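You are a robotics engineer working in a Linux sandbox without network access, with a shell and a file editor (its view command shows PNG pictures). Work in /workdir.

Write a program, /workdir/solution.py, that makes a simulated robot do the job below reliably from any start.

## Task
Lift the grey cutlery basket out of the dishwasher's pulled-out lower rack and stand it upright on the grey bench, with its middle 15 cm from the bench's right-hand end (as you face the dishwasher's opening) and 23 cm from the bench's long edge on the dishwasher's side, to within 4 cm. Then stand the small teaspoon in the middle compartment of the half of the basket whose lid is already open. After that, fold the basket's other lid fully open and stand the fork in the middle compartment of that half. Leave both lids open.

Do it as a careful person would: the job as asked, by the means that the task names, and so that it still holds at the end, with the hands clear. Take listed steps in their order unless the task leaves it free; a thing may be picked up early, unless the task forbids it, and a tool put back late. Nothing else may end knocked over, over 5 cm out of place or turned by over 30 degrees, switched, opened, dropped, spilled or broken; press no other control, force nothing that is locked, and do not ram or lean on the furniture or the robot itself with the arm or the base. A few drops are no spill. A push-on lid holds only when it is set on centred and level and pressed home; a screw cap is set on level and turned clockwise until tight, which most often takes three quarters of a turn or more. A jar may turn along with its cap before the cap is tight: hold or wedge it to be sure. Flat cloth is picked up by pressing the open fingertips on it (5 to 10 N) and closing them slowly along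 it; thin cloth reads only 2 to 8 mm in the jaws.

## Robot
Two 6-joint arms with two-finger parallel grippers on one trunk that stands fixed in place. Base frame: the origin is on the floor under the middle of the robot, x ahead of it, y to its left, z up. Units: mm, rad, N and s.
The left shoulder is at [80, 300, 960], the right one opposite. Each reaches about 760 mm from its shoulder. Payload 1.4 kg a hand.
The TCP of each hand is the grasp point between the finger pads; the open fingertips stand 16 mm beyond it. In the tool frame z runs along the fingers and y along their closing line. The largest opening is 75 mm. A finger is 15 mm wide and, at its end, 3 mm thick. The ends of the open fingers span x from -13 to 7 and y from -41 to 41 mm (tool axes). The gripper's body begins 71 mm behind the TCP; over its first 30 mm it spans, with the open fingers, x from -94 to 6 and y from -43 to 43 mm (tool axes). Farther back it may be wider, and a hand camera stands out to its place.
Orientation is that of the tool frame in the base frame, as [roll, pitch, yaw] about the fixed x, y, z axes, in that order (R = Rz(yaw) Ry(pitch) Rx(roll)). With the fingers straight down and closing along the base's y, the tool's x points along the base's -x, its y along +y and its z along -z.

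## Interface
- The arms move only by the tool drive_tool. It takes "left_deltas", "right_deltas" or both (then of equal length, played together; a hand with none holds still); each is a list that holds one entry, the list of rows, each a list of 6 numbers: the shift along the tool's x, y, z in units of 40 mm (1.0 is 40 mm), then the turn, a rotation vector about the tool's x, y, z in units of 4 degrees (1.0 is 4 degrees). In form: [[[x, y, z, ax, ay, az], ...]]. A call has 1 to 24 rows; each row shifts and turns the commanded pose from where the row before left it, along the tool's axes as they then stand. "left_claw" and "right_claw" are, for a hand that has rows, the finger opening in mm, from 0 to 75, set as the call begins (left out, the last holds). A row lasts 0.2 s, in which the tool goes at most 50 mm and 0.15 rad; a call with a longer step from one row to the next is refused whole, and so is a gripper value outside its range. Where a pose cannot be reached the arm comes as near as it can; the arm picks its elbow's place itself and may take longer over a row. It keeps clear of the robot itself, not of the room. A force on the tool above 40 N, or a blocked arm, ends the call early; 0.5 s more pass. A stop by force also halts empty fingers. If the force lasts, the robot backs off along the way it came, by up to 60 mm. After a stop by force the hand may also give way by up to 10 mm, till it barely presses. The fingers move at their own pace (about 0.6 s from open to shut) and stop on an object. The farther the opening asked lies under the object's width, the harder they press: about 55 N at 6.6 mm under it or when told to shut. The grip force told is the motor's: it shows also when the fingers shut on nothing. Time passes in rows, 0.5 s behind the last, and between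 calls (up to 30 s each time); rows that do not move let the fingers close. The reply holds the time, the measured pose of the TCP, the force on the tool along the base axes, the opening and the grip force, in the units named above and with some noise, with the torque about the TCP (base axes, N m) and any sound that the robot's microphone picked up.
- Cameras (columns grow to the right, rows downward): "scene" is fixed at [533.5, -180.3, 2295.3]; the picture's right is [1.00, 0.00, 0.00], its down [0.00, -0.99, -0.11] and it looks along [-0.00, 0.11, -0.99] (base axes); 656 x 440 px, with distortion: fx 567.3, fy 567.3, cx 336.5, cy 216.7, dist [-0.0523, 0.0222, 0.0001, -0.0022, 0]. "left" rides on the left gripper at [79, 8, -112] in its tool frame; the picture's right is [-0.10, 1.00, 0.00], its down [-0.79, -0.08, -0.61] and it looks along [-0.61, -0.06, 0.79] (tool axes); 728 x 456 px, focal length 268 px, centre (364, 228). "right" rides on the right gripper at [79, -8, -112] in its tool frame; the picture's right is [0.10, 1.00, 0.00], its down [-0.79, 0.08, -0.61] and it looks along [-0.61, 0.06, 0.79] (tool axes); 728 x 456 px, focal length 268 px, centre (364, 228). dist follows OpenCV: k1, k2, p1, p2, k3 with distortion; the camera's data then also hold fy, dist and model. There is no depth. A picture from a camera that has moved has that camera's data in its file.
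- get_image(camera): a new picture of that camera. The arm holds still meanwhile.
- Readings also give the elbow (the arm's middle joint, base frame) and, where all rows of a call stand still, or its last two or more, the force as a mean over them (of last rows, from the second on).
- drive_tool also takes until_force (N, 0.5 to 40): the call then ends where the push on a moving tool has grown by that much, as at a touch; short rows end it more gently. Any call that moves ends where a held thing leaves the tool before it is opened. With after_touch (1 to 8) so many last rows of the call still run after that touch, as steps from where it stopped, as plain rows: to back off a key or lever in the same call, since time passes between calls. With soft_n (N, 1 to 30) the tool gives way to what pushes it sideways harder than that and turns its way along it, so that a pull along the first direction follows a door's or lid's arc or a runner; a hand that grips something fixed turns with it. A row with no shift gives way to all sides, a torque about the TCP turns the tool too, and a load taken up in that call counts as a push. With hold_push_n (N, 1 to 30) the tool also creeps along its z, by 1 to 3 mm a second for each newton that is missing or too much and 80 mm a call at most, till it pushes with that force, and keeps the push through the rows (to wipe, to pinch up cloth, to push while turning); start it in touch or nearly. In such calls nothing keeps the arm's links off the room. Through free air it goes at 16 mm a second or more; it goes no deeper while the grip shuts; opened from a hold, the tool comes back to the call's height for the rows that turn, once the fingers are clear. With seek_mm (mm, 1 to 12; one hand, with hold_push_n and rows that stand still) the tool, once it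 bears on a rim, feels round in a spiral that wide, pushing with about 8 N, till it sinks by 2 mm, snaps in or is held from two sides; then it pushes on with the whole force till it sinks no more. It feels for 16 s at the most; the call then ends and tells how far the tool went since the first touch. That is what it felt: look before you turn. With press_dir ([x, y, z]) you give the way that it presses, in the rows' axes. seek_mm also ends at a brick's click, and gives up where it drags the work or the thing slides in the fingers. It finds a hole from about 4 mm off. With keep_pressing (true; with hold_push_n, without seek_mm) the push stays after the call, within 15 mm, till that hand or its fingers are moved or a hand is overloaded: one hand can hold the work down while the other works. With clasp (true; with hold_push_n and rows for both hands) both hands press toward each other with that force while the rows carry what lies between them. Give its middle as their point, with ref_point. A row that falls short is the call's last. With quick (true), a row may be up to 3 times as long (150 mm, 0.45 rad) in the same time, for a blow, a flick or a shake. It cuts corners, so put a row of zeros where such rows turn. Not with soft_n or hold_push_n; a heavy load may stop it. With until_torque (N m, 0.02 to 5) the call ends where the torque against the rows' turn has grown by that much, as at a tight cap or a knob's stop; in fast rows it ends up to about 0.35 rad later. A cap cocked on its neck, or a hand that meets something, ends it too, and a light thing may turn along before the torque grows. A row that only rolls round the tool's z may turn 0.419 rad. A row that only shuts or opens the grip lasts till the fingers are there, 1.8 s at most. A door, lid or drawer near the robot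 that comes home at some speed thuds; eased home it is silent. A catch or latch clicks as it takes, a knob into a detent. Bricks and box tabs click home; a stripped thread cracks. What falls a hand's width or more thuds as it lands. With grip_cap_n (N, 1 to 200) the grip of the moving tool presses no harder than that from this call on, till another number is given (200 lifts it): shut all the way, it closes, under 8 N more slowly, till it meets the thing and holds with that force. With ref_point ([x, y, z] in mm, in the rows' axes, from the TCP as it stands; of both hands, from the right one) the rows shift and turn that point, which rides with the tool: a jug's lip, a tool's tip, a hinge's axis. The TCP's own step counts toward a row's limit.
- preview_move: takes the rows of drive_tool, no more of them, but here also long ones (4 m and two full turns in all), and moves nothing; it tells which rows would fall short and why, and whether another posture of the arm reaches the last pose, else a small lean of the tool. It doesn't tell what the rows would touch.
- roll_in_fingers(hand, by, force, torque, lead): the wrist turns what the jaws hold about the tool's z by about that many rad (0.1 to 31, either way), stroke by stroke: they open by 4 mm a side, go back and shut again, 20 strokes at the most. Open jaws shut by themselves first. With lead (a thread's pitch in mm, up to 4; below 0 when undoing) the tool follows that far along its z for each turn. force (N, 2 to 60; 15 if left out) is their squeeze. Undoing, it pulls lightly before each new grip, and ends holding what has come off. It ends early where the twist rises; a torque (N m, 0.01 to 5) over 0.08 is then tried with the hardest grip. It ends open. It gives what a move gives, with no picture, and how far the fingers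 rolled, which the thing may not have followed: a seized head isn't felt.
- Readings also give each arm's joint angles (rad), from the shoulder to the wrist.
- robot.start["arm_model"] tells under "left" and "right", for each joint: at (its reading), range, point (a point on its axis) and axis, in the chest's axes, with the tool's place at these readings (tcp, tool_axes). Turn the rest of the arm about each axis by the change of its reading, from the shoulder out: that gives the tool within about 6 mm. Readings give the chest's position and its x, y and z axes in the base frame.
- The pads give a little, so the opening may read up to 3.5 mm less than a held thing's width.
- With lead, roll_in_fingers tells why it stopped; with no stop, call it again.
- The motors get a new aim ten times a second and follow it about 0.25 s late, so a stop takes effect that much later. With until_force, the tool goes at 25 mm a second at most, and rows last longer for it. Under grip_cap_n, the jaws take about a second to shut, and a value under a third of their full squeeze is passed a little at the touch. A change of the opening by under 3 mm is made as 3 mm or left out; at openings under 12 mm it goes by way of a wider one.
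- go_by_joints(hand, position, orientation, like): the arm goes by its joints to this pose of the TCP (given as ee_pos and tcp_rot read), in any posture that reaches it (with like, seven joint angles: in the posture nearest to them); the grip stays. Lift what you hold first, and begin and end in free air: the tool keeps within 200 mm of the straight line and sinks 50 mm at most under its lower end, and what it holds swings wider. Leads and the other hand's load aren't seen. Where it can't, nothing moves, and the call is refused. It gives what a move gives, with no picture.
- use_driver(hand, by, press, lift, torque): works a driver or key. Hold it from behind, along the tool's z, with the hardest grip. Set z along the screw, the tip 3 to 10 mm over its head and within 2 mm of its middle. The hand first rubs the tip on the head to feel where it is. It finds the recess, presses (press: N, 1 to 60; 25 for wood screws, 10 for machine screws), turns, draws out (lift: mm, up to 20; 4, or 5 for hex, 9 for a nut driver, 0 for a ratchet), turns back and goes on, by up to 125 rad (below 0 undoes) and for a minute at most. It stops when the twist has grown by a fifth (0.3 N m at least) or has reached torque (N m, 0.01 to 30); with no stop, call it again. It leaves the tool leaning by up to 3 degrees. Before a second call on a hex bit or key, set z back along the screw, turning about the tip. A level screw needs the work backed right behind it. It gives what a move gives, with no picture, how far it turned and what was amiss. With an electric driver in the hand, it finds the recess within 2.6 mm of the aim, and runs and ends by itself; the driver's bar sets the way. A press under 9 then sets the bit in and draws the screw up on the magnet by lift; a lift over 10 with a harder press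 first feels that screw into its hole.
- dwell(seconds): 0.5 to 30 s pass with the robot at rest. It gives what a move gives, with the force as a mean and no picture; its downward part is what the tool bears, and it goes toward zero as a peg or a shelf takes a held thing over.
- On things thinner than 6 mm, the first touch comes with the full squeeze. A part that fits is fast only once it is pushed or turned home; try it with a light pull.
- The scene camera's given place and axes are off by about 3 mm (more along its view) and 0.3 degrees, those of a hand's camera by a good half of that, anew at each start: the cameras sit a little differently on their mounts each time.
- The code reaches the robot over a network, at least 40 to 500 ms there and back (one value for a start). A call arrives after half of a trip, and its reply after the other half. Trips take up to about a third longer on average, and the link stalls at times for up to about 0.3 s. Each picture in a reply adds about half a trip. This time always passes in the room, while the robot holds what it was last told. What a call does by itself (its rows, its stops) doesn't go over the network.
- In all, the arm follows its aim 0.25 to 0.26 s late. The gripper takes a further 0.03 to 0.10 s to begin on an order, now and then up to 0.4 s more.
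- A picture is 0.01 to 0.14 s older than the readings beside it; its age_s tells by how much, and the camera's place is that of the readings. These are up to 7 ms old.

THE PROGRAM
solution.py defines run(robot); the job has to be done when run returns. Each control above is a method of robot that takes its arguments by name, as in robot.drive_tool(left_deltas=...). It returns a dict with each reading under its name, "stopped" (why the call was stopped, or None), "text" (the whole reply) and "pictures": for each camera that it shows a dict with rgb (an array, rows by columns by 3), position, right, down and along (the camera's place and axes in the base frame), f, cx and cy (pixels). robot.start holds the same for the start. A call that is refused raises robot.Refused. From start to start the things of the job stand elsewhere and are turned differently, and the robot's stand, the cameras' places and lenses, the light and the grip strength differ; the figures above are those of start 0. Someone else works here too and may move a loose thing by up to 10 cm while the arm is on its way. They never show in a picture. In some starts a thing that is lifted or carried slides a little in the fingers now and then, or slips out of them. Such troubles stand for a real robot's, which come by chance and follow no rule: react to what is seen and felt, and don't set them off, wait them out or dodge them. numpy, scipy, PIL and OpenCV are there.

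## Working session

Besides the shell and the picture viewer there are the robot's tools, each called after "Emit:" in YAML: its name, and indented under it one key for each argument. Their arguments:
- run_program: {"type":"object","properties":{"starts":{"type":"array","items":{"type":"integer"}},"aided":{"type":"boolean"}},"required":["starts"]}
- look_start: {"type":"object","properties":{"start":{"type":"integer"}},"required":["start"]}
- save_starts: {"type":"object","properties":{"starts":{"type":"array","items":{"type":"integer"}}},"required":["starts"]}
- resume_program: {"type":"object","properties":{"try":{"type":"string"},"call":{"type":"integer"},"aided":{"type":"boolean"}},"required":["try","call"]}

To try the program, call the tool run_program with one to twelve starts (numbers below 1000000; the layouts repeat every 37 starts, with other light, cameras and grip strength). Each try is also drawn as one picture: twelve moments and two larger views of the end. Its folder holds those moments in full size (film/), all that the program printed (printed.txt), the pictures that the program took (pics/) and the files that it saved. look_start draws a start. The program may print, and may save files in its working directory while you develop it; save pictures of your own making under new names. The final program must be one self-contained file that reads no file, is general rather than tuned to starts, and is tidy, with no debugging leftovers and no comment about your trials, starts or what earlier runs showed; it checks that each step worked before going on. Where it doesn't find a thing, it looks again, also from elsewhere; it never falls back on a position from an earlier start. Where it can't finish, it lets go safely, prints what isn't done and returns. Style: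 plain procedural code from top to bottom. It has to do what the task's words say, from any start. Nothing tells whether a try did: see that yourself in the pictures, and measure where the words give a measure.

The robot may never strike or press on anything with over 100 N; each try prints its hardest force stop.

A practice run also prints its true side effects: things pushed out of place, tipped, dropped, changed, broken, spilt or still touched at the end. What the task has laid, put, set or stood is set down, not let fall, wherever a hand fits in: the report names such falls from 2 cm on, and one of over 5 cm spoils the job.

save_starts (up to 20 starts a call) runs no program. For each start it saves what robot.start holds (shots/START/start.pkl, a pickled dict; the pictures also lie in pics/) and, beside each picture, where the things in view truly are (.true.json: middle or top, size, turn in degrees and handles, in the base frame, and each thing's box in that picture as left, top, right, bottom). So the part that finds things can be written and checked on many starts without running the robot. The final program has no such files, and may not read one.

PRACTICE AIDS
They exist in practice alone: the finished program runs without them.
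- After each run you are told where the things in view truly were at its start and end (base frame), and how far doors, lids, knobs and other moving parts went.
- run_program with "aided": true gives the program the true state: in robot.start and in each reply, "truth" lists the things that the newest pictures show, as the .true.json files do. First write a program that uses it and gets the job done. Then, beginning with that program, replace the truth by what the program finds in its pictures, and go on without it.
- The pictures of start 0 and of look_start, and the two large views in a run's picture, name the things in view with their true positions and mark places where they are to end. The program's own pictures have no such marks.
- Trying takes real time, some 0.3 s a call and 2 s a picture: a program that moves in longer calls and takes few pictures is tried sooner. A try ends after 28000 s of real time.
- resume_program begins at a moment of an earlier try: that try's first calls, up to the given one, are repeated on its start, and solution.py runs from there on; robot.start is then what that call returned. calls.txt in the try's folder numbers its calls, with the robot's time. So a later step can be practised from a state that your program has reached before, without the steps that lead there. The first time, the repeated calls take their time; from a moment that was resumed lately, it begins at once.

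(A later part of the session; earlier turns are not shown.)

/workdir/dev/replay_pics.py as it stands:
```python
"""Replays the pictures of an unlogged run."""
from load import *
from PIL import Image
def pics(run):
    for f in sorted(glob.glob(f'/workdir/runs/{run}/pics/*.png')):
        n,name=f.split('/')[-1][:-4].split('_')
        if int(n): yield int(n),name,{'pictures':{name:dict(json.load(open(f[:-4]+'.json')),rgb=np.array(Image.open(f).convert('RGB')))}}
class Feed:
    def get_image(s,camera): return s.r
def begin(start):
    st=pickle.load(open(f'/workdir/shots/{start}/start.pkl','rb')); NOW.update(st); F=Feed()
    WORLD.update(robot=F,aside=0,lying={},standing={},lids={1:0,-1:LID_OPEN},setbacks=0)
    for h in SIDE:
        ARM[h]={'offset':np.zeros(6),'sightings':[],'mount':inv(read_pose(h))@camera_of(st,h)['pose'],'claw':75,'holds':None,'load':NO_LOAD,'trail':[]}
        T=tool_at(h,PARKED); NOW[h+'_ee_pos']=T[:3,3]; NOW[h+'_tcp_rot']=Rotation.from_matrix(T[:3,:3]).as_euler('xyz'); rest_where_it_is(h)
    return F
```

View /workdir/view/m.png

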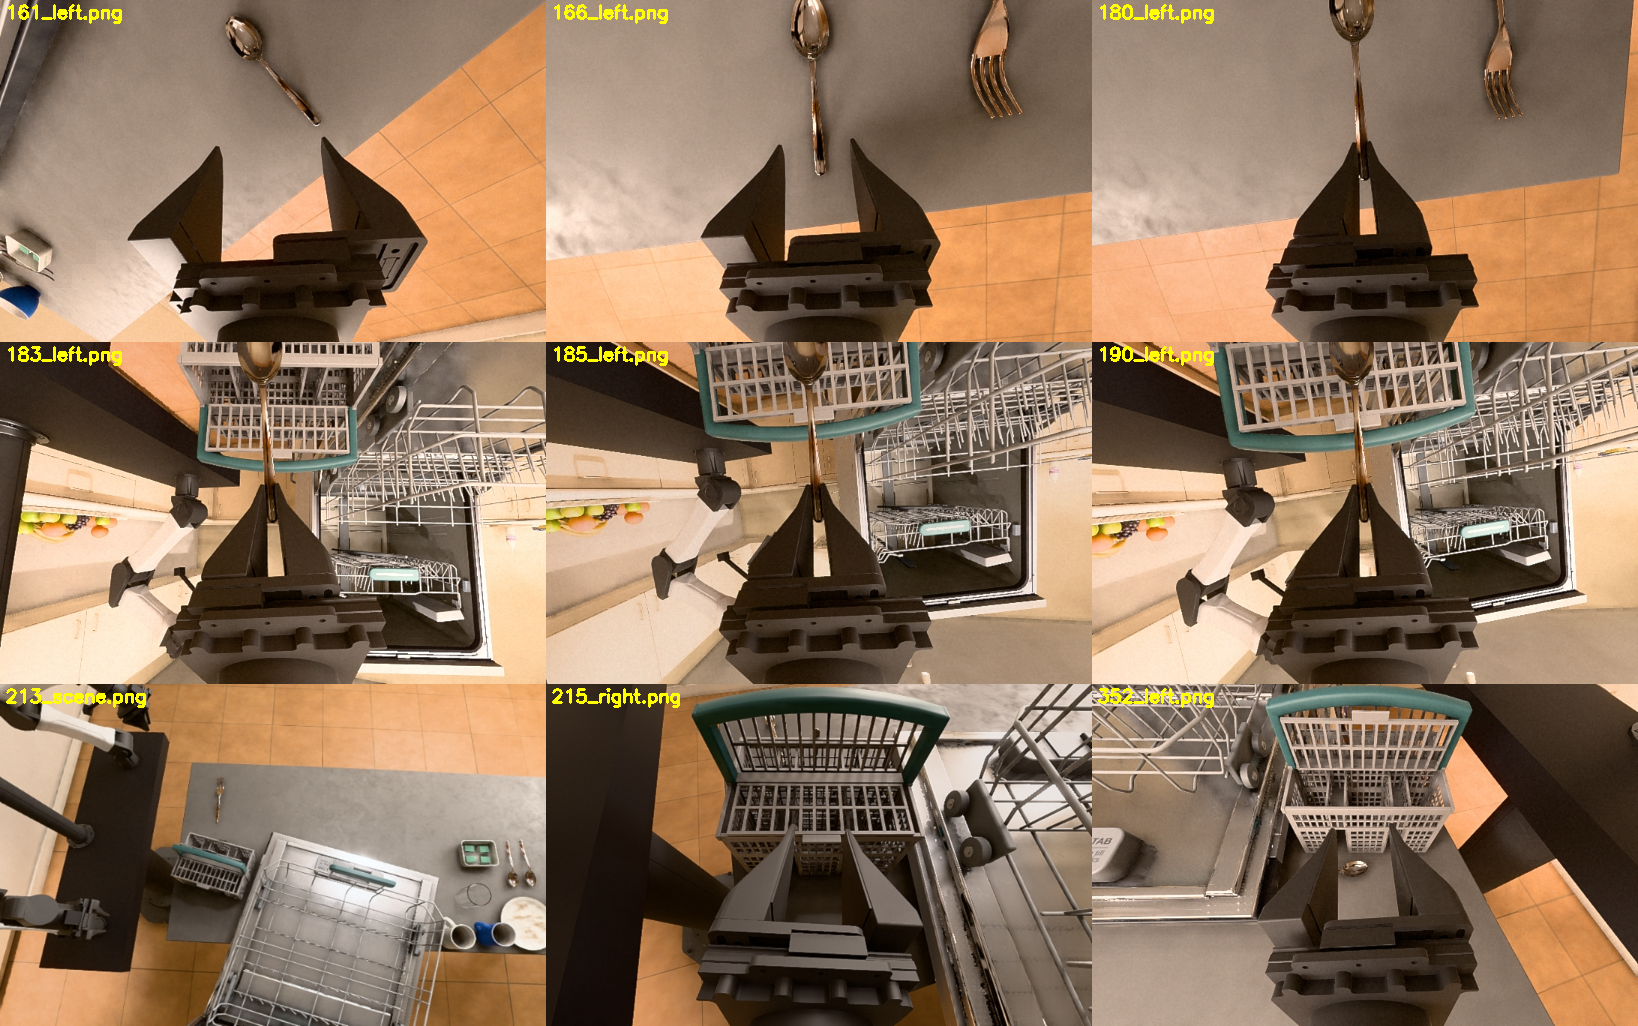

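```bash
cd /workdir; cmp solution.py final_v48.py && echo same; cat dev/t165.py; cat parts/60_cutlery*
```

```text
same
from replay_pics import *
F=begin(2014); crops=[]
for n,name,r in pics('049_start2014'):
    F.r=r
    if name=='scene':
        if 'bench' not in WORLD: survey()
        cam=scene_picture()
        if n in (158,213,239,295,354):
            spot_basket(cam); print(n,'scene basket',WORLD['basket'][:3,3],heading(WORLD['basket'][:,0])/DEG)
            u,v=np.int32(project(cam,np.array([[430,-30,740.]]))[0]); crops.append(cv2.resize(bgr(cam['rgb'],1,.7)[v-55:v+45,u-65:u+55],None,fx=4.5,fy=4.5,interpolation=cv2.INTER_CUBIC))
        continue
    if n>220: continue
    held=n in (46,135,180,183,185,190); NOW[name+'_opening']=8 if held else 75
    ARM[name]['load']=np.zeros((1,4)) if held else NO_LOAD
    cam=look(name)
    if n in (110,183,185,190):
        T=cam['pose']@inv(ARM[name]['mount']); B=fit_basket(cam,WORLD['basket'],[14,14,10,.004,.004,.02])
        print(n,'hand basket',B[:3,3],heading(B[:,0])/DEG,fit_basket.info[:3],'tool in it',(inv(B)@T)[:3,3],(inv(B)@T)[:3,2]*100,'offset',ARM[name]['offset']/DEG)
        if n>180:
            for g in end_grips('teaspoon'):
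                p,s=track_piece(cam,'teaspoon',T@inv(g),apply(g,FINGERTIP),[7,1.5,.5,.01,.004,.025])
                if s>0.15: print('     grip',round(np.arcsin(-g[2,2])/DEG),round(float(s),2),'head',apply(inv(B)@p,head_of('teaspoon')),'bowl',apply(inv(B)@p,[46,0,2]),'axis',(inv(B)@p)[:3,0]*100,(inv(B)@p)[:3,2]*100)
cv2.imwrite('/workdir/view/m.png',grid(crops,3))
# ---------------------------------------------------------------- the cutlery

def piece_grips(name, places, slopes):
    """Tool poses in a lying piece's frame, with the fingertips and nothing else on the bench at places along it.

    The fingers point toward the head and down by the slopes. The hand's camera stays clear of the piece.
    """
    place, slope, roll = combinations(places[name], np.array(slopes) * DEG, [np.pi, 0])
    grips = pose_of(np.c_[place, 0 * place, 7 * np.abs(np.cos(slope))], pointing(0 * slope, slope, roll)) @ pose_of(-FINGERTIP)
    balls = hand_balls(0)[16:]
    centres = apply_each(grips, balls[:, :3])
    over_bench = (centres[..., 2] - balls[:, 3] - 0.08 * norm(balls[:, :3] - FINGERTIP, axis=1)).min(1)
    over_piece = norm(centres[:, -1:] - CUTLERY[name] * [1, 0, 1], axis=2).min(1) - balls[-1, 3]
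    return grips[(over_bench > 0) & (over_piece > 6)]


def end_grips(name):
    """Grips near the handle's end, from which the piece can be lowered into the basket."""
    return piece_grips(name, END_GRIPS, [56, 48, 64, 74])


def relay_grips(name, places=RELAY_GRIPS):
    """Grips for laying or sliding the piece elsewhere."""
    return piece_grips(name, places, [48, 56, 64, 74, 82, 90, 98, 106, 116, 124, 132])


def on_bench(pose):
    return shifted(pose, [0, 0, BENCH_TOP - pose[2, 3]])


def head_of(name):
    return CUTLERY[name][-1] * [1, 0, 1]


def pick_marks(hand, name, places, grips):
    """Marks for taking or laying the piece at each place with each grip; at a pinch the fingers may push the other piece aside."""
    poses, skip = (places[:, None] @ grips).reshape(-1, 4, 4), CUTLERY if WORLD['setbacks'] > 3 else [name]
    return ease(hand, raised(poses, (-12, 40, 90)), obstacles(hand, skip=('bench', *skip)), 50).reshape(len(places), -1)


def poised(name, poses):
    """Tool poses from which the piece goes into the basket: over its half's rim, well away from lid and handle."""
    return shifted(poses, WORLD['basket'][:3, :3] @ [25 * HALF[name], 0, 150])


def plan_standing(hand, name, grip, rounds=3, slack=0):
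    """The mark and the tool's pose in the basket's frame at which the piece, so gripped, stands best in its compartment.

    A try tells how the piece leans and is turned, and where its head is.
    The head is aimed at the outer part of the compartment, because it tends to droop inward in the fingers.
    It counts against a pose if the hand's camera does not see the piece or the basket's handle on the way.
    With slack, for a basket that stands close to the robot, the piece may lean more and its head may stay higher.
    """
    boxes, load = obstacles(hand, skip=('bench',)), carried(name, grip)

    def rate(tries, first):
        rot = spin(tries[:, :3] * [1, 1, 0]) @ turn(2, tries[:, 2]) @ turn(1, np.pi / 2)
        poses = WORLD['basket'] @ pose_of(tries[:, 3:] * [HALF[name], 1, 1] - rot @ head_of(name), rot) @ grip
        ways = poses[:, None] if first else np.concatenate([raised(poses, range(0, 126, 25)), poised(name, poses[:, None])], 1)
        marks = ease(hand, ways, boxes, 24, load) - 5 * ~handle_in_view(hand, poised(name, poses)) - 3 * (grip[2, 0] < 0)
        twist = norm(spin_vector(poses[:, :3, :3] @ tool_aimed(hand)[:3, :3].T), axis=1) if ARM[hand]['holds'] else 0
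        return marks - 10 * np.square(tries[:, :2]).sum(1) + 0.15 * tries[:, 3] - 0.2 * tries[:, 5] - rounds / 2 * twist, marks, poses

    low = np.array([-0.35, -0.35, -3.5, 46, -10, 7]) - slack * np.array([0.08, 0, 0, 0, 3, 0])
    high = np.array([0.35, 0.35, 3.5, 58, 10, 17]) + slack * np.array([0.08, 0, 0, 0, 3, 8])
    mark, pose = search(rate, low, high, [0.08, 0.08, 0.25, 4, 5, 3], 2500 + 5000 * slack, rounds)
    return mark, inv(WORLD['basket']) @ pose


def standing_options(name):
    """(mark, hand, grip) for the ways to stand the piece in the basket that are about as good as the best, which is first."""
    options = [(plan_standing(hand, name, grip)[0], hand, grip) for hand in SIDE for grip in end_grips(name)]
    options.sort(key=lambda option: -option[0])
    return [option for option in options if option[0] > min(options[0][0] - 1.5, 9)]


def sight_held_piece(hand):
    """Looks how the piece sits in the hand, and notes that if it shows clearly; gives the picture and the strength of the match."""
    name, grip = ARM[hand]['holds'], ARM[hand]['grip']
    check_grip(hand, name)
    cam = look(hand)
    tool = cam['pose'] @ inv(ARM[hand]['mount'])
    pose, strength = track_piece(cam, name, tool @ inv(grip), apply(grip, FINGERTIP), [7, 1.5, 0.5, 0.01, 0.004, 0.025])
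    change = inv(tool @ inv(grip)) @ pose  #D
    print('in hand', round(float(strength), 2), change[:3, 3], spin_vector(change[:3, :3]) / DEG)  #D
    if strength > 0.4:
        note_hold(hand, name, inv(pose) @ tool)
    return cam, strength


def reach_for(hand, name, grip):
    """Sets the open fingers down on the bench on both sides of the piece."""
    park(other(hand))
    lying = WORLD['lying'][name]
    over = shifted(lying @ grip, [0, 0, 70])
    set_claw(hand, 75)
    cam = look_from(hand, (over @ ARM[hand]['mount'])[:3, 3], apply(lying, CUTLERY[name][[0, -1]] * [1.1, 0, 1]), joints_to_reach(hand, over))
    finds = [pose for merit, kind, pose in find_cutlery(cam, lying[:3, 3], 130, 7) if kind == name and merit > 0.22]
    if not finds:
        del WORLD['lying'][name]
        raise Setback('the %s is not where it was' % name)
    WORLD['lying'][name] = lying = finds[0]
    print(name, 'seen', lying[:3, 3], heading(lying[:, 0]) / DEG)  #D
    if pick_marks(hand, name, lying[None], grip[None]).max() < 0:
        raise Setback('the %s cannot be taken that way' % name)
    travel(hand, shifted(lying @ grip, [0, 0, 45]), claw=50)
    glide(hand, shifted(lying @ grip, [0, 0, 24]), step=12, within=1.5)
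    lying, strength = track_piece(look(hand), name, WORLD['lying'].pop(name), np.zeros(3), [4, 3, 1.5, 1e-3, 1e-3, 0.03])
    print(name, 'tracked', lying[:3, 3], heading(lying[:, 0]) / DEG, strength)  #D
    if strength < 0.06:
        raise Setback('the %s is not where it was' % name)
    glide(hand, shifted(lying @ grip, [0, 0, 14]), step=12, within=1.5)
    sink_to_touch(hand, 48, BENCH_TOP + grip[2, 3])
    show(hand, 'touch')  #D
    print('sits', (inv(lying) @ tool_now(hand))[:3, 3], grip[:3, 3])  #D


def pick_up(hand, name, grip, skew=np.eye(4)):
    """Takes the piece from the bench; gives how well it shows where it should be in the fingers, or 0 if it is out of view."""
    reach_for(hand, name, skew @ grip)
    take_hold(hand, name, grip)
    glide(hand, shifted(tool_aimed(hand), [0, 0, 80]), step=12)
    return sight_held_piece(hand)[1]


def lay_down(hand, place):
    name, pose = ARM[hand]['holds'], place @ ARM[hand]['grip']
    travel(hand, shifted(pose, [0, 0, 60]))
    glide(hand, shifted(pose, [0, 0, 22]), step=12)
    check_grip(hand, name)
    sink_to_touch(hand, 60, pose[2, 3])
    let_go(hand, 40)
    WORLD['lying'][name] = place
    glide(hand, shifted(tool_aimed(hand), [0, 0, 70]), step=15, within=None)


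def taking_marks(hand, name, places=RELAY_GRIPS):
    """For each relay grip, the best mark for taking the piece where it lies, and the skew at which the hand comes for it.

    The closing fingers turn the piece by that skew and may roll it over, so a skew never gets a good mark.
    """
    lying, grips, angles = WORLD['lying'][name], relay_grips(name, places), np.arange(-45, 46, 15)[:, None]
    tips = (grips @ pose_of(FINGERTIP))[:, :3, 3]
    skews = upright(tips, angles * DEG) @ pose_of(-tips)
    marks = pick_marks(hand, name, lying[None], (skews @ grips).reshape(-1, 4, 4)).reshape(len(angles), -1)
    room = room_to_stand(name, lying @ skews.reshape(-1, 4, 4)).reshape(marks.shape)
    marks = np.minimum(marks, np.where(angles, 11, 36)) - 0.1 * np.abs(angles) - np.maximum(min(room_to_stand(name, lying[None])[0], 5) - room, 0)
    return marks.max(0), skews[marks.argmax(0), range(len(grips))]


def best_relay(name, places, ready):
    """The mark, hand, grip, skew and place for laying the piece at one of the places; ready marks each for what follows."""
    lying, grips, plans = WORLD['lying'][name], relay_grips(name), []
    awkward = 8 * np.abs(grips[:, 0, 2]) + 3 * ((grips @ pose_of(FINGERTIP))[:, 0, 3] > -40) + whim(len(grips))
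    for hand in SIDE:
        taking, skews = taking_marks(hand, name)
        laying = np.minimum(pick_marks(hand, name, places, grips), 36)
        marks = np.minimum(np.minimum(taking, laying), ready[:, None])
        worth = marks + 0.3 * (taking + laying) + 0.7 * np.minimum(ready, 50)[:, None] - awkward - 100 * (marks < 3)
        place, grip = np.unravel_index(np.argmax(worth - 0.02 * norm(places[:, None, :3, 3] - lying[:3, 3], axis=2)), worth.shape)
        plans.append((marks[place, grip], hand, grips[grip], skews[grip], places[place]))
    return max(plans, key=lambda plan: plan[0])


def free_places(name, step, turn_step):
    """Poses on the bench with room for the piece."""
    x, y, yaw = combinations(np.arange(60, 480, step), np.arange(60, 700, step), np.arange(0, 360, turn_step) * DEG)
    places = WORLD['bench'] @ upright(np.c_[x, y, 0 * x], yaw)
    return places[room_to_stand(name, places) > 36]


def ready_places(name, options):
    """The places from which one of the options takes the piece most easily, and their marks."""
    places = free_places(name, 15, 5)
    marks = np.max([pick_marks(hand, name, places, grip[None])[:, 0] for _, hand, grip in options[:3]], 0)
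    best = np.argsort(-marks)[:150]
    return places[best], marks[best]


def plan_relay(name, places, ready):
    """Like best_relay; where no grip will do for that, for a place on the way."""
    direct = best_relay(name, places, ready)
    if direct[0] > min(10, 0.5 * ready.max()):
        return direct
    midway, grips = free_places(name, 60, 30), relay_grips(name)
    onward = [np.minimum(pick_marks(hand, name, midway, grips), np.minimum(pick_marks(hand, name, places, grips), ready[:, None]).max(0))
              for hand in SIDE]
    return max(direct, best_relay(name, midway, np.max(onward, (0, 2)) - 4), key=lambda plan: plan[0])


def plan_slide(name):
    """The mark, hand, grip and shift for sliding the piece out of a tight spot, held by whatever part of it is free."""
    lying, grips, plans = WORLD['lying'][name], relay_grips(name, SLIDE_GRIPS), []
    way, far = combinations(np.arange(0, 360, 15) * DEG, [45, 80, 120])
    shifts = (far * [np.cos(way), np.sin(way), 0 * way]).T[:, None] * np.linspace(0, 1, 9)[:, None]
    places = shifted(on_bench(lying), shifts)
    gaps = gaps_round(name, places.reshape(-1, 4, 4)).reshape(*places.shape[:2], -1)
    rubbing = np.maximum(np.minimum(gaps[:, :1], 4) - gaps, 0).max((1, 2))
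    onward = np.max([pick_marks(hand, name, places[:, -1], relay_grips(name)) for hand in SIDE], (0, 2))
    gain = np.clip(onward, -40, 30) + 0.5 * np.minimum(gaps[:, -1].min(1), 60) - 5 * rubbing - 0.05 * far
    for hand in SIDE:
        taking, skews = taking_marks(hand, name, SLIDE_GRIPS)
        handy = whim(len(grips)) - 8 * np.abs(grips[:, 0, 2])
        for k in np.argsort(-np.minimum(taking, 15) - handy / 3)[:6]:
            poses = shifted(lying @ skews[k] @ grips[k], shifts[:, ::2])
            ways = np.concatenate([poses, shifted(poses[:, -1:], [0, 0, 70])], 1)
            marks = np.minimum(ease(hand, ways, obstacles(hand, skip=('bench', name)), 40), taking[k])
            worth = 2 * np.minimum(marks, 15) + 10 * np.minimum(marks - 3, 0) + gain + handy[k]
            plans.append((worth.max(), marks[worth.argmax()], hand, skews[k] @ grips[k], shifts[worth.argmax(), -1]))
    return max(plans, key=lambda plan: plan[0])[1:]


def slide_piece(hand, name, grip, shift):
    """Draws the piece along the bench; it has to be looked for afterwards."""
    reach_for(hand, name, grip)
    if set_claw(hand, 0) < EMPTY:
        raise Setback('the %s hand does not hold the %s' % (hand, name))
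    show(hand, 'pinched')  #D
    glide(hand, shifted(tool_aimed(hand), [0, 0, lag(hand) + 4]), within=None)
    glide(hand, shifted(tool_aimed(hand), shift), step=8, within=None)
    show(hand, 'slid')  #D
    let_go(hand, 40)
    glide(hand, shifted(tool_aimed(hand), [0, 0, 70]), step=15, within=None)


def move_piece(name, options):
    """Brings the piece to, or toward, a place from which one of the standing options can take it."""
    mark, hand, grip, skew, place = plan_relay(name, *ready_places(name, options))
    print('relay', name, mark, hand, place[:3, 3], heading(place[:, 0]) / DEG, grip[:3, 2], heading(skew[:, 0]) / DEG)  #D
    covered = room_to_stand(name, on_bench(WORLD['lying'][name])[None])[0] < -2
    if mark < 4 or covered:
        sliding, *slide = plan_slide(name)
        print('slide', covered, sliding, slide[0], apply(slide[1], FINGERTIP), slide[1][:3, 2], slide[2])  #D
        if sliding > (0 if covered else max(mark + 2, 0)):
            return slide_piece(slide[0], name, *slide[1:])
    if mark < 0:
        del WORLD['lying'][name]
        raise Setback('the %s is out of reach' % name)
    pick_up(hand, name, grip, skew)
    lay_down(hand, place)


def make_room(name, first_stand):
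    """Lays the piece elsewhere if the basket would be set down on it, or would make it hard to take."""
    later = {'basket': WORLD['stand'], 'lids': BOTH_OPEN, 'standing': {'teaspoon': -1} if name == 'fork' else {}}
    feet, balls = (inv([first_stand, WORLD['stand']]), np.array([(81, 113, 30)] * 2)), balls_of(name)[:, :3]
    room = box_distance(feet, apply(WORLD['lying'][name], balls)).min()
    now = max(taking_marks(hand, name)[0].max() for hand in SIDE)
    then = max(supposing(later, taking_marks, hand, name)[0].max() for hand in SIDE)
    print('room for', name, now, then, room)  #D
    if room < 12 or then < min(now - 5, 18):
        places = supposing(later, free_places, name, 60, 30)
        ready = np.max([supposing(later, pick_marks, hand, name, places, relay_grips(name)) for hand in SIDE], (0, 2))
        free = np.minimum(room_to_stand(name, places), box_distance(feet, apply_each(places, balls)).min(1))
        mark, hand, grip, skew, place = best_relay(name, places, np.minimum(ready, free) - 10)
        print('early relay', name, mark, hand, place[:3, 3], heading(place[:, 0]) / DEG, grip[:3, 2], heading(skew[:, 0]) / DEG)  #D
        if mark > (0 if room < 12 else then):
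            pick_up(hand, name, grip, skew)
            lay_down(hand, place)
        elif room < 0:
            raise Setback('the %s lies where the basket is to stand' % name)


def poise_piece(hand):
    """Brings the held piece over its compartment; gives the tool's pose in the basket's frame at which it will stand there."""
    name = ARM[hand]['holds']
    within_basket = plan_standing(hand, name, ARM[hand]['grip'])[1]
    measure_basket(hand, poised(name, WORLD['basket'] @ within_basket))
    check_grip(hand, name)
    travel(hand, poised(name, WORLD['basket'] @ within_basket))
    cam = sight_held_piece(hand)[0]
    if handle_in_view(hand, tool_now(hand)[None])[0]:
        confirm_basket(cam, again=True)
    for slack in range(3):
        mark, within_basket = plan_standing(hand, name, ARM[hand]['grip'], 6, slack)
        print('standing', mark, within_basket[:3, 3], slack)  #D
        if mark > 4:
            break
    if mark < -3:
        raise Setback('the %s does not fit in as it is held' % name)
    if apart(poised(name, WORLD['basket'] @ within_basket), tool_aimed(hand), 100) > 25:
        travel(hand, poised(name, WORLD['basket'] @ within_basket), within=None)
    glide(hand, shifted(WORLD['basket'] @ within_basket, [0, 0, 135]), step=12)
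    if handle_in_view(hand, tool_now(hand)[None])[0]:
        confirm_basket(look(hand), again=True)
    return within_basket


def foot_in_basket(hand):
    return apply(inv(WORLD['basket']) @ held_pose(hand), head_of(ARM[hand]['holds']))


def lower_piece(hand, pose):
    """Lowers the held piece, head first, to the floor of its compartment, or nearly so where the arm goes no deeper."""
    name, highest = ARM[hand]['holds'], 26
    check_grip(hand, name)
    try:
        for height in (125, 90, 50, 15):
            glide(hand, shifted(pose, [0, 0, height]), step=10, within=1.5 if height > 50 else None)
            show(hand, 'foot %s' % foot_in_basket(hand))  #D
            if lag(hand) > 12:
                raise Setback('the %s meets something on its way in' % name)
        rest = foot_in_basket(hand)[2] - 8
        sink_to_touch(hand, rest + 42, tool_now(hand)[2, 3] - rest)
    except OutOfReach:
        highest = 38 + WORLD['setbacks']
    show(hand, 'touch %s %s' % (foot_in_basket(hand), highest))  #D
    x, y, z = foot_in_basket(hand)
    if abs(x - 41 * HALF[name]) > 38 or abs(y) > 28 or not -12 < z < highest:
        raise Setback('the %s is not on the floor of its compartment' % name)


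def put_in_basket(hand):
    """Stands the held piece in its compartment; if it slips out over that, with its head still high, it is looked for."""
    name = ARM[hand]['holds']
    try:
        lower_piece(hand, WORLD['basket'] @ poise_piece(hand))
    except Setback:
        x, y, _ = foot_in_basket(hand)
        slipped = NOW[hand + '_opening'] < EMPTY or 'left the tool' in str(NOW['stopped'])
        if not slipped or abs(x - 50 * HALF[name]) > 50 or abs(y) > 30:
            raise
        print('The %s slipped out of the fingers over its compartment.' % name)
        show(hand, 'slipped %s' % foot_in_basket(hand))  #D
    height = foot_in_basket(hand)[2]
    above = shifted(tool_aimed(hand), [0, 0, max(140 - height, 0)])
    let_go(hand, 24)
    glide(hand, above, step=10, within=None)
    if height < 80 or not find_piece(name):
        WORLD['standing'][name] = HALF[name]


def stand_piece(name):
    """Sees to it that the piece stands in the middle compartment of its half; after a failed try the lid is looked at again."""
    relaid = False
    for _ in range(5):
        if name in WORLD['standing']:
            return
        find_missing_pieces()
        if name not in WORLD['lying']:
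            raise Setback('the %s is not to be seen on the bench' % name)
        if WORLD.get('lid in doubt') == name:
            open_lid(HALF[name])
            del WORLD['lid in doubt']
        else:
            place_basket()
        options = standing_options(name)
        marks = np.minimum([pick_marks(hand, name, WORLD['lying'][name][None], grip[None]).max() for _, hand, grip in options], 30)
        print(name, 'options', ' '.join('%.0f%s%.0f/%.0f%s' % (m, h[0], np.arcsin(-g[2, 2]) / DEG, apply(g, FINGERTIP)[0], 'u' if g[2, 0] < 0 else '') for m, h, g in options), np.array(marks))  #D
        able = marks > (3 if relaid else 12)
        if able.any():
            _, hand, grip = options[np.argmax(marks + 2 * np.array([option[0] for option in options]) + whim(len(options)) + 100 * able)]
            if 0 < pick_up(hand, name, grip) < 0.37 and WORLD['setbacks'] < 6:
                raise Setback('the %s sits askew in the fingers' % name)
            WORLD['lid in doubt'] = name
            put_in_basket(hand)
        else:
            move_piece(name, options)
            relaid = True
    raise Setback('the %s is not in the basket' % name)
```

```bash
cd /workdir/dev; export OMP_NUM_THREADS=1 OPENBLAS_NUM_THREADS=1; sed -i 's/if n in (110,183,185,190):/if n in (183,185,190):/' t165.py; time python3 t165.py 2>&1 | tail -40; ls ../tries 2>/dev/null | tail -3; ls -d ../*049_start2014* ../*/049_start2014* 2>/dev/null
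```

```text
158 scene basket [378.8 -80.5 710.1] 75.08276715919001
183 hand basket [375.  -97.3 708.9] 74.35724845853623 (np.float64(0.7174556213017751), np.float64(-0.3631446001253865), 23) tool in it [141.4   5.3 289.2] [-72.1   0.4 -69.2] offset [ 0.   2.5 -2.8  4.  -2.   6.4]
     grip 56 0.35 head [152.9  18.1 158.4] bowl [142.5  15.7 180.8] axis [ 16.7   8.4 -98.2] [98.3  5.7 17.2]
     grip 64 0.36 head [169.7  17.4 167.3] bowl [156.3  15.1 188.1] axis [ 30.1   8.3 -95. ] [95.1  5.1 30.6]
     grip 74 0.43 head [187.8  16.5 178.1] bowl [171.   14.4 196.3] axis [ 46.3   8.  -88.3] [88.4  3.5 46.7]
185 hand basket [382.1 -94.2 712.3] 74.70937468404118 (np.float64(0.7138314785373608), np.float64(-0.3561852043723849), 23) tool in it [ 78.3  10.4 284. ] [-84.6  -8.2 -52.6] offset [ 0.   2.5 -2.8  4.  -2.   6.4]
     grip 56 0.35 head [ 63.1   7.2 152.3] bowl [ 57.6   7.2 176.5] axis [ -3.8  -2.5 -99.9] [99.6  8.1 -4. ]
     grip 64 0.33 head [ 80.5   6.  157.3] bowl [ 71.7   6.4 180.6] axis [ 10.   -3.9 -99.4] [99.2  8.5  9.6]
     grip 74 0.38 head [102.1   6.2 166.5] bowl [ 89.2   6.6 187.8] axis [ 27.7  -3.9 -96. ] [95.8  8.5 27.3]
190 hand basket [382.9 -94.7 712.6] 75.46464865627209 (np.float64(0.7110799438990182), np.float64(-0.4383894375445345), 23) tool in it [ 49.   12.1 269.4] [-83.7 -14.4 -52.8] offset [ 0.   2.5 -2.8  4.  -2.   6.4]
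     grip 56 0.27 head [ 35.    4.2 141.5] bowl [ 29.3   4.5 165.7] axis [ -2.8  -5.2 -99.8] [99.  13.8 -3.5]
     grip 64 0.25 head [ 52.5   5.5 146.4] bowl [ 43.4   5.6 169.5] axis [ 11.2  -4.2 -99.3] [98.6 13.1 10.6]
     grip 74 0.27 head [ 73.4   6.9 153.6] bowl [ 60.5   6.9 174.8] axis [ 28.3  -3.4 -95.9] [95.2 13.3 27.6]
213 scene basket [384.2 -63.1 710. ] 75.03042949317214
239 scene basket [376.1 -83.8 710.1] 74.88467165742708
295 scene basket [376.  -84.3 710.1] 74.92597149988393
354 scene basket [376.  -84.2 710.1] 74.93514151327078
../runs/049_start2014
real	0m9.926s
user	0m7.467s
sys	0m1.113s
```

```bash
cd /workdir; cat parts/00_head* | sed -n 1,140p; cat parts/90_run*
```

```text
"""Moves the cutlery basket from the dishwasher to the bench and stands the teaspoon and the fork in it.

Lengths are in mm, angles in rad, and a pose is a 4 x 4 matrix in the robot's base frame.
"""
import cv2
import numpy as np
from numpy.linalg import inv, norm
from scipy.optimize import least_squares
from scipy.spatial.transform import Rotation

DEG = np.pi / 180

# The robot.
SIDE = {'left': -1, 'right': 1}
UPPER_ARM, FOREARM, WRIST_LINK, HAND_LINK = 264, np.array([245., 0, 60]), 74, np.array([44, 0, 166.3])
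JOINT_LOW = np.array([-2.583, -1.536, 0.035, -1.536, 0.035, -2.059])
JOINT_HIGH = np.array([3.019, 2.059, 3.054, 1.536, 3.107, 2.059])
FRICTION = np.array([0.12, 0.33, 0.3, 0.22, 0.24, 0.27]) * DEG
FINGERTIP = np.array([-3., 0, 16])
EMPTY, ON_EDGE = 0.35, 4  # openings read with nothing in the jaws, and with cutlery that has rolled onto its edge
OFFSET_SPREAD = np.array([0.6, 3, 4, 5, 2, 3]) * DEG
PARKED = np.array([0, -45, 112, 78, 90, 0]) * DEG
AT_WORK = np.array([0, 28, 103, 49, 90, 0]) * DEG

# The furniture.
BENCH_TOP, BENCH_WIDTH = 710, 730
RACK_FLOOR, RACK_GRIP = 837, np.array([(0, y, 1020) for y in range(-84, 85, 14)])

# The basket, in its own frame: origin under its middle, y along its handle, x toward the half that is shut at first.
BAR_MIDDLE, BAR_BOW, POST = 213.3, 13.5, 106.5
HANDLE = np.array([(0, y, BAR_MIDDLE - BAR_BOW * (y / POST) ** 2) for y in range(-102, 103, 17)])
FROM_ABOVE = [10, 10, 1, 0.01, 0.01, 0.1]  # how far a first guess from the scene camera may be off
HINGE, LID_WIDTH, LID_THICKNESS, TAB_END = (12, 128), 70, 3.4, 79
LID_OPEN, LID_NEARLY_OPEN = 86 * DEG, 79 * DEG
BOTH_OPEN = {1: LID_OPEN, -1: LID_OPEN}
LIFT, HOP, SKIM, SAG, DRAW_BACK, LEANS = 200, 45, 12, 30, 40, np.array([0, 3, 6, 8]) * DEG

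# The cutlery as it lies, from the handle's end to the head: place along it, half width, height of its edge.
CUTLERY = {
    'teaspoon': np.array([[-70, 2.5, 4], [-67, 4.5, 3.5], [-56, 5, 3], [-40, 4.8, 4], [-10, 3.2, 9], [12, 2.6, 13], [20, 2.8, 11.5],
                          [24, 4.8, 10.5], [30, 11, 9], [38, 14.2, 8.5], [46, 14.7, 8.5], [55, 13.2, 8.5], [63, 9.8, 9], [68, 5.5, 9],
                          [70, 1, 8.5]]),
    'fork': np.array([[-97.5, 2.3, 5], [-94, 6, 4.5], [-80, 6.3, 3], [-50, 6.2, 5.5], [-20, 4.8, 9.5], [5, 3.2, 12], [15, 3.7, 13],
                      [25, 7, 12], [35, 11, 10], [45, 12.7, 6.5], [60, 13, 2.5], [80, 12.2, 10], [97.5, 10.7, 21]]),
}
END_GRIPS, RELAY_GRIPS = {'teaspoon': [-48], 'fork': [-72, -56]}, {'teaspoon': [-48, -25], 'fork': [-56, -25]}
SLIDE_GRIPS = {'teaspoon': [-58, -40, -20, 0, 15, 46], 'fork': [-85, -60, -35, -10, 10, 42]}
HALF = {'teaspoon': -1, 'fork': 1}

NO_LOAD = np.zeros((0, 4))
NOW, ARM, WORLD = {}, {}, {}  # the newest readings, each arm's state, and what is known of the room


class Setback(Exception):
    """A step did not go as it should."""


class OutOfReach(Setback):
    """The arm cannot go where it is sent."""


# ---------------------------------------------------------------- the job

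def get_bearings():
    """Surveys the room, calibrates both arms, and notes where the cutlery lies."""
    survey()
    for hand in SIDE:
        look(hand)
    find_missing_pieces()


def recover():
    for hand in SIDE:
        for _ in range(3):
            try:
                come_free(hand)
                break
            except Exception as trouble:
                print('While coming free:', trouble)


def attempt(step, *args):
    """Runs a step, and after a setback again; tells whether it was done."""
    for setbacks in range(10):
        WORLD['setbacks'] = setbacks
        try:
            if any(arm['holds'] for arm in ARM.values()):
                raise Setback('a hand is not free')
            step(*args)
            return True
        except Exception as trouble:
            print('Setback:', trouble)
            _note(trouble)  #D
            recover()
    return False


def run(robot):
    NOW.update(robot.start)
    WORLD.update(robot=robot, aside=0, lying={}, standing={}, lids={1: 0, -1: LID_OPEN})
    for hand in SIDE:
        mount = inv(read_pose(hand)) @ camera_of(robot.start, hand)['pose']
        ARM[hand] = {'offset': np.zeros(6), 'sightings': [], 'mount': mount, 'claw': 75, 'holds': None, 'load': NO_LOAD, 'trail': []}
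        rest_where_it_is(hand)
    steps = [('find the dishwasher, the basket and the bench', get_bearings),
             ('stand the basket on the bench', place_basket),
             ('see that the first lid is open', open_lid, -1),
             ('stand the teaspoon in the basket', stand_piece, 'teaspoon'),
             ('open the second lid', open_lid, 1),
             ('stand the fork in the basket', stand_piece, 'fork'),
             ('see that the second lid is still open', open_lid, 1),
             ('see that the first lid is still open', open_lid, -1),
             ('see that the basket is still in its place', place_basket)]
    while steps and attempt(*steps[0][1:]):
        steps.pop(0)
    for hand in SIDE:
        attempt(park, hand)
    print('Not done: ' + '; '.join(step[0] for step in steps) if steps else 'Done.')
```

```bash
cd /workdir; ls runs/049_start2014 runs/049_start2014/pics | head -80; cat runs/049_start2014/printed.txt; sed -n 170,215p runs/049_start2014/calls.txt | cut -c1-260
```

```text
runs/049_start2014:
calls.txt
film
film.png
pics
printed.txt
solution.py

runs/049_start2014/pics:
000_left.json
000_left.png
000_right.json
000_right.png
000_scene.json
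000_scene.png
004_scene.json
004_scene.png
005_left.json
005_left.png
006_right.json
006_right.png
007_scene.json
007_scene.png
010_left.json
010_left.png
013_scene.json
013_scene.png
016_left.json
016_left.png
019_scene.json
019_scene.png
024_left.json
024_left.png
034_left.json
034_left.png
046_left.json
046_left.png
068_right.json
068_right.png
071_right.json
071_right.png
083_scene.json
083_scene.png
086_scene.json
086_scene.png
107_scene.json
107_scene.png
108_scene.json
108_scene.png
110_left.json
110_left.png
113_scene.json
113_scene.png
117_left.json
117_left.png
121_left.json
121_left.png
135_left.json
135_left.png
158_scene.json
158_scene.png
161_left.json
161_left.png
166_left.json
166_left.png
180_left.json
180_left.png
183_left.json
183_left.png
185_left.json
185_left.png
190_left.json
190_left.png
213_scene.json
213_scene.png
215_right.json
215_right.png
218_right.json
218_right.png
239_scene.json
Done.
170 329.4 s drive_tool
171 330.4 s drive_tool
172 331.4 s drive_tool
173 332.4 s drive_tool
174 333.4 s drive_tool
175 334.4 s drive_tool
176 335.5 s drive_tool
177 336.5 s drive_tool
178 337.5 s drive_tool
179 338.8 s drive_tool
180 340.4 s drive_tool
181 343.4 s drive_tool
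182 348.1 s drive_tool
183 348.4 s get_image
184 353.9 s drive_tool
185 354.2 s get_image
186 360.8 s drive_tool
187 363.2 s drive_tool
188 363.5 s get_image
189 366.3 s drive_tool
190 367.3 s drive_tool
191 368.9 s drive_tool
192 370.7 s drive_tool
193 371.9 s drive_tool
194 373.0 s drive_tool
195 374.0 s drive_tool
196 375.3 s drive_tool
197 376.3 s drive_tool
198 377.3 s drive_tool
199 378.3 s drive_tool
200 379.4 s drive_tool
201 380.4 s drive_tool
202 381.4 s drive_tool
203 382.7 s drive_tool
204 384.3 s drive_tool
205 386.2 s drive_tool
206 390.5 s drive_tool
207 390.8 s get_image
208 394.8 s drive_tool
209 395.1 s get_image
210 398.1 s drive_tool
211 403.9 s drive_tool
212 404.9 s drive_tool
213 405.3 s get_image
214 408.5 s drive_tool
215 409.5 s drive_tool
```

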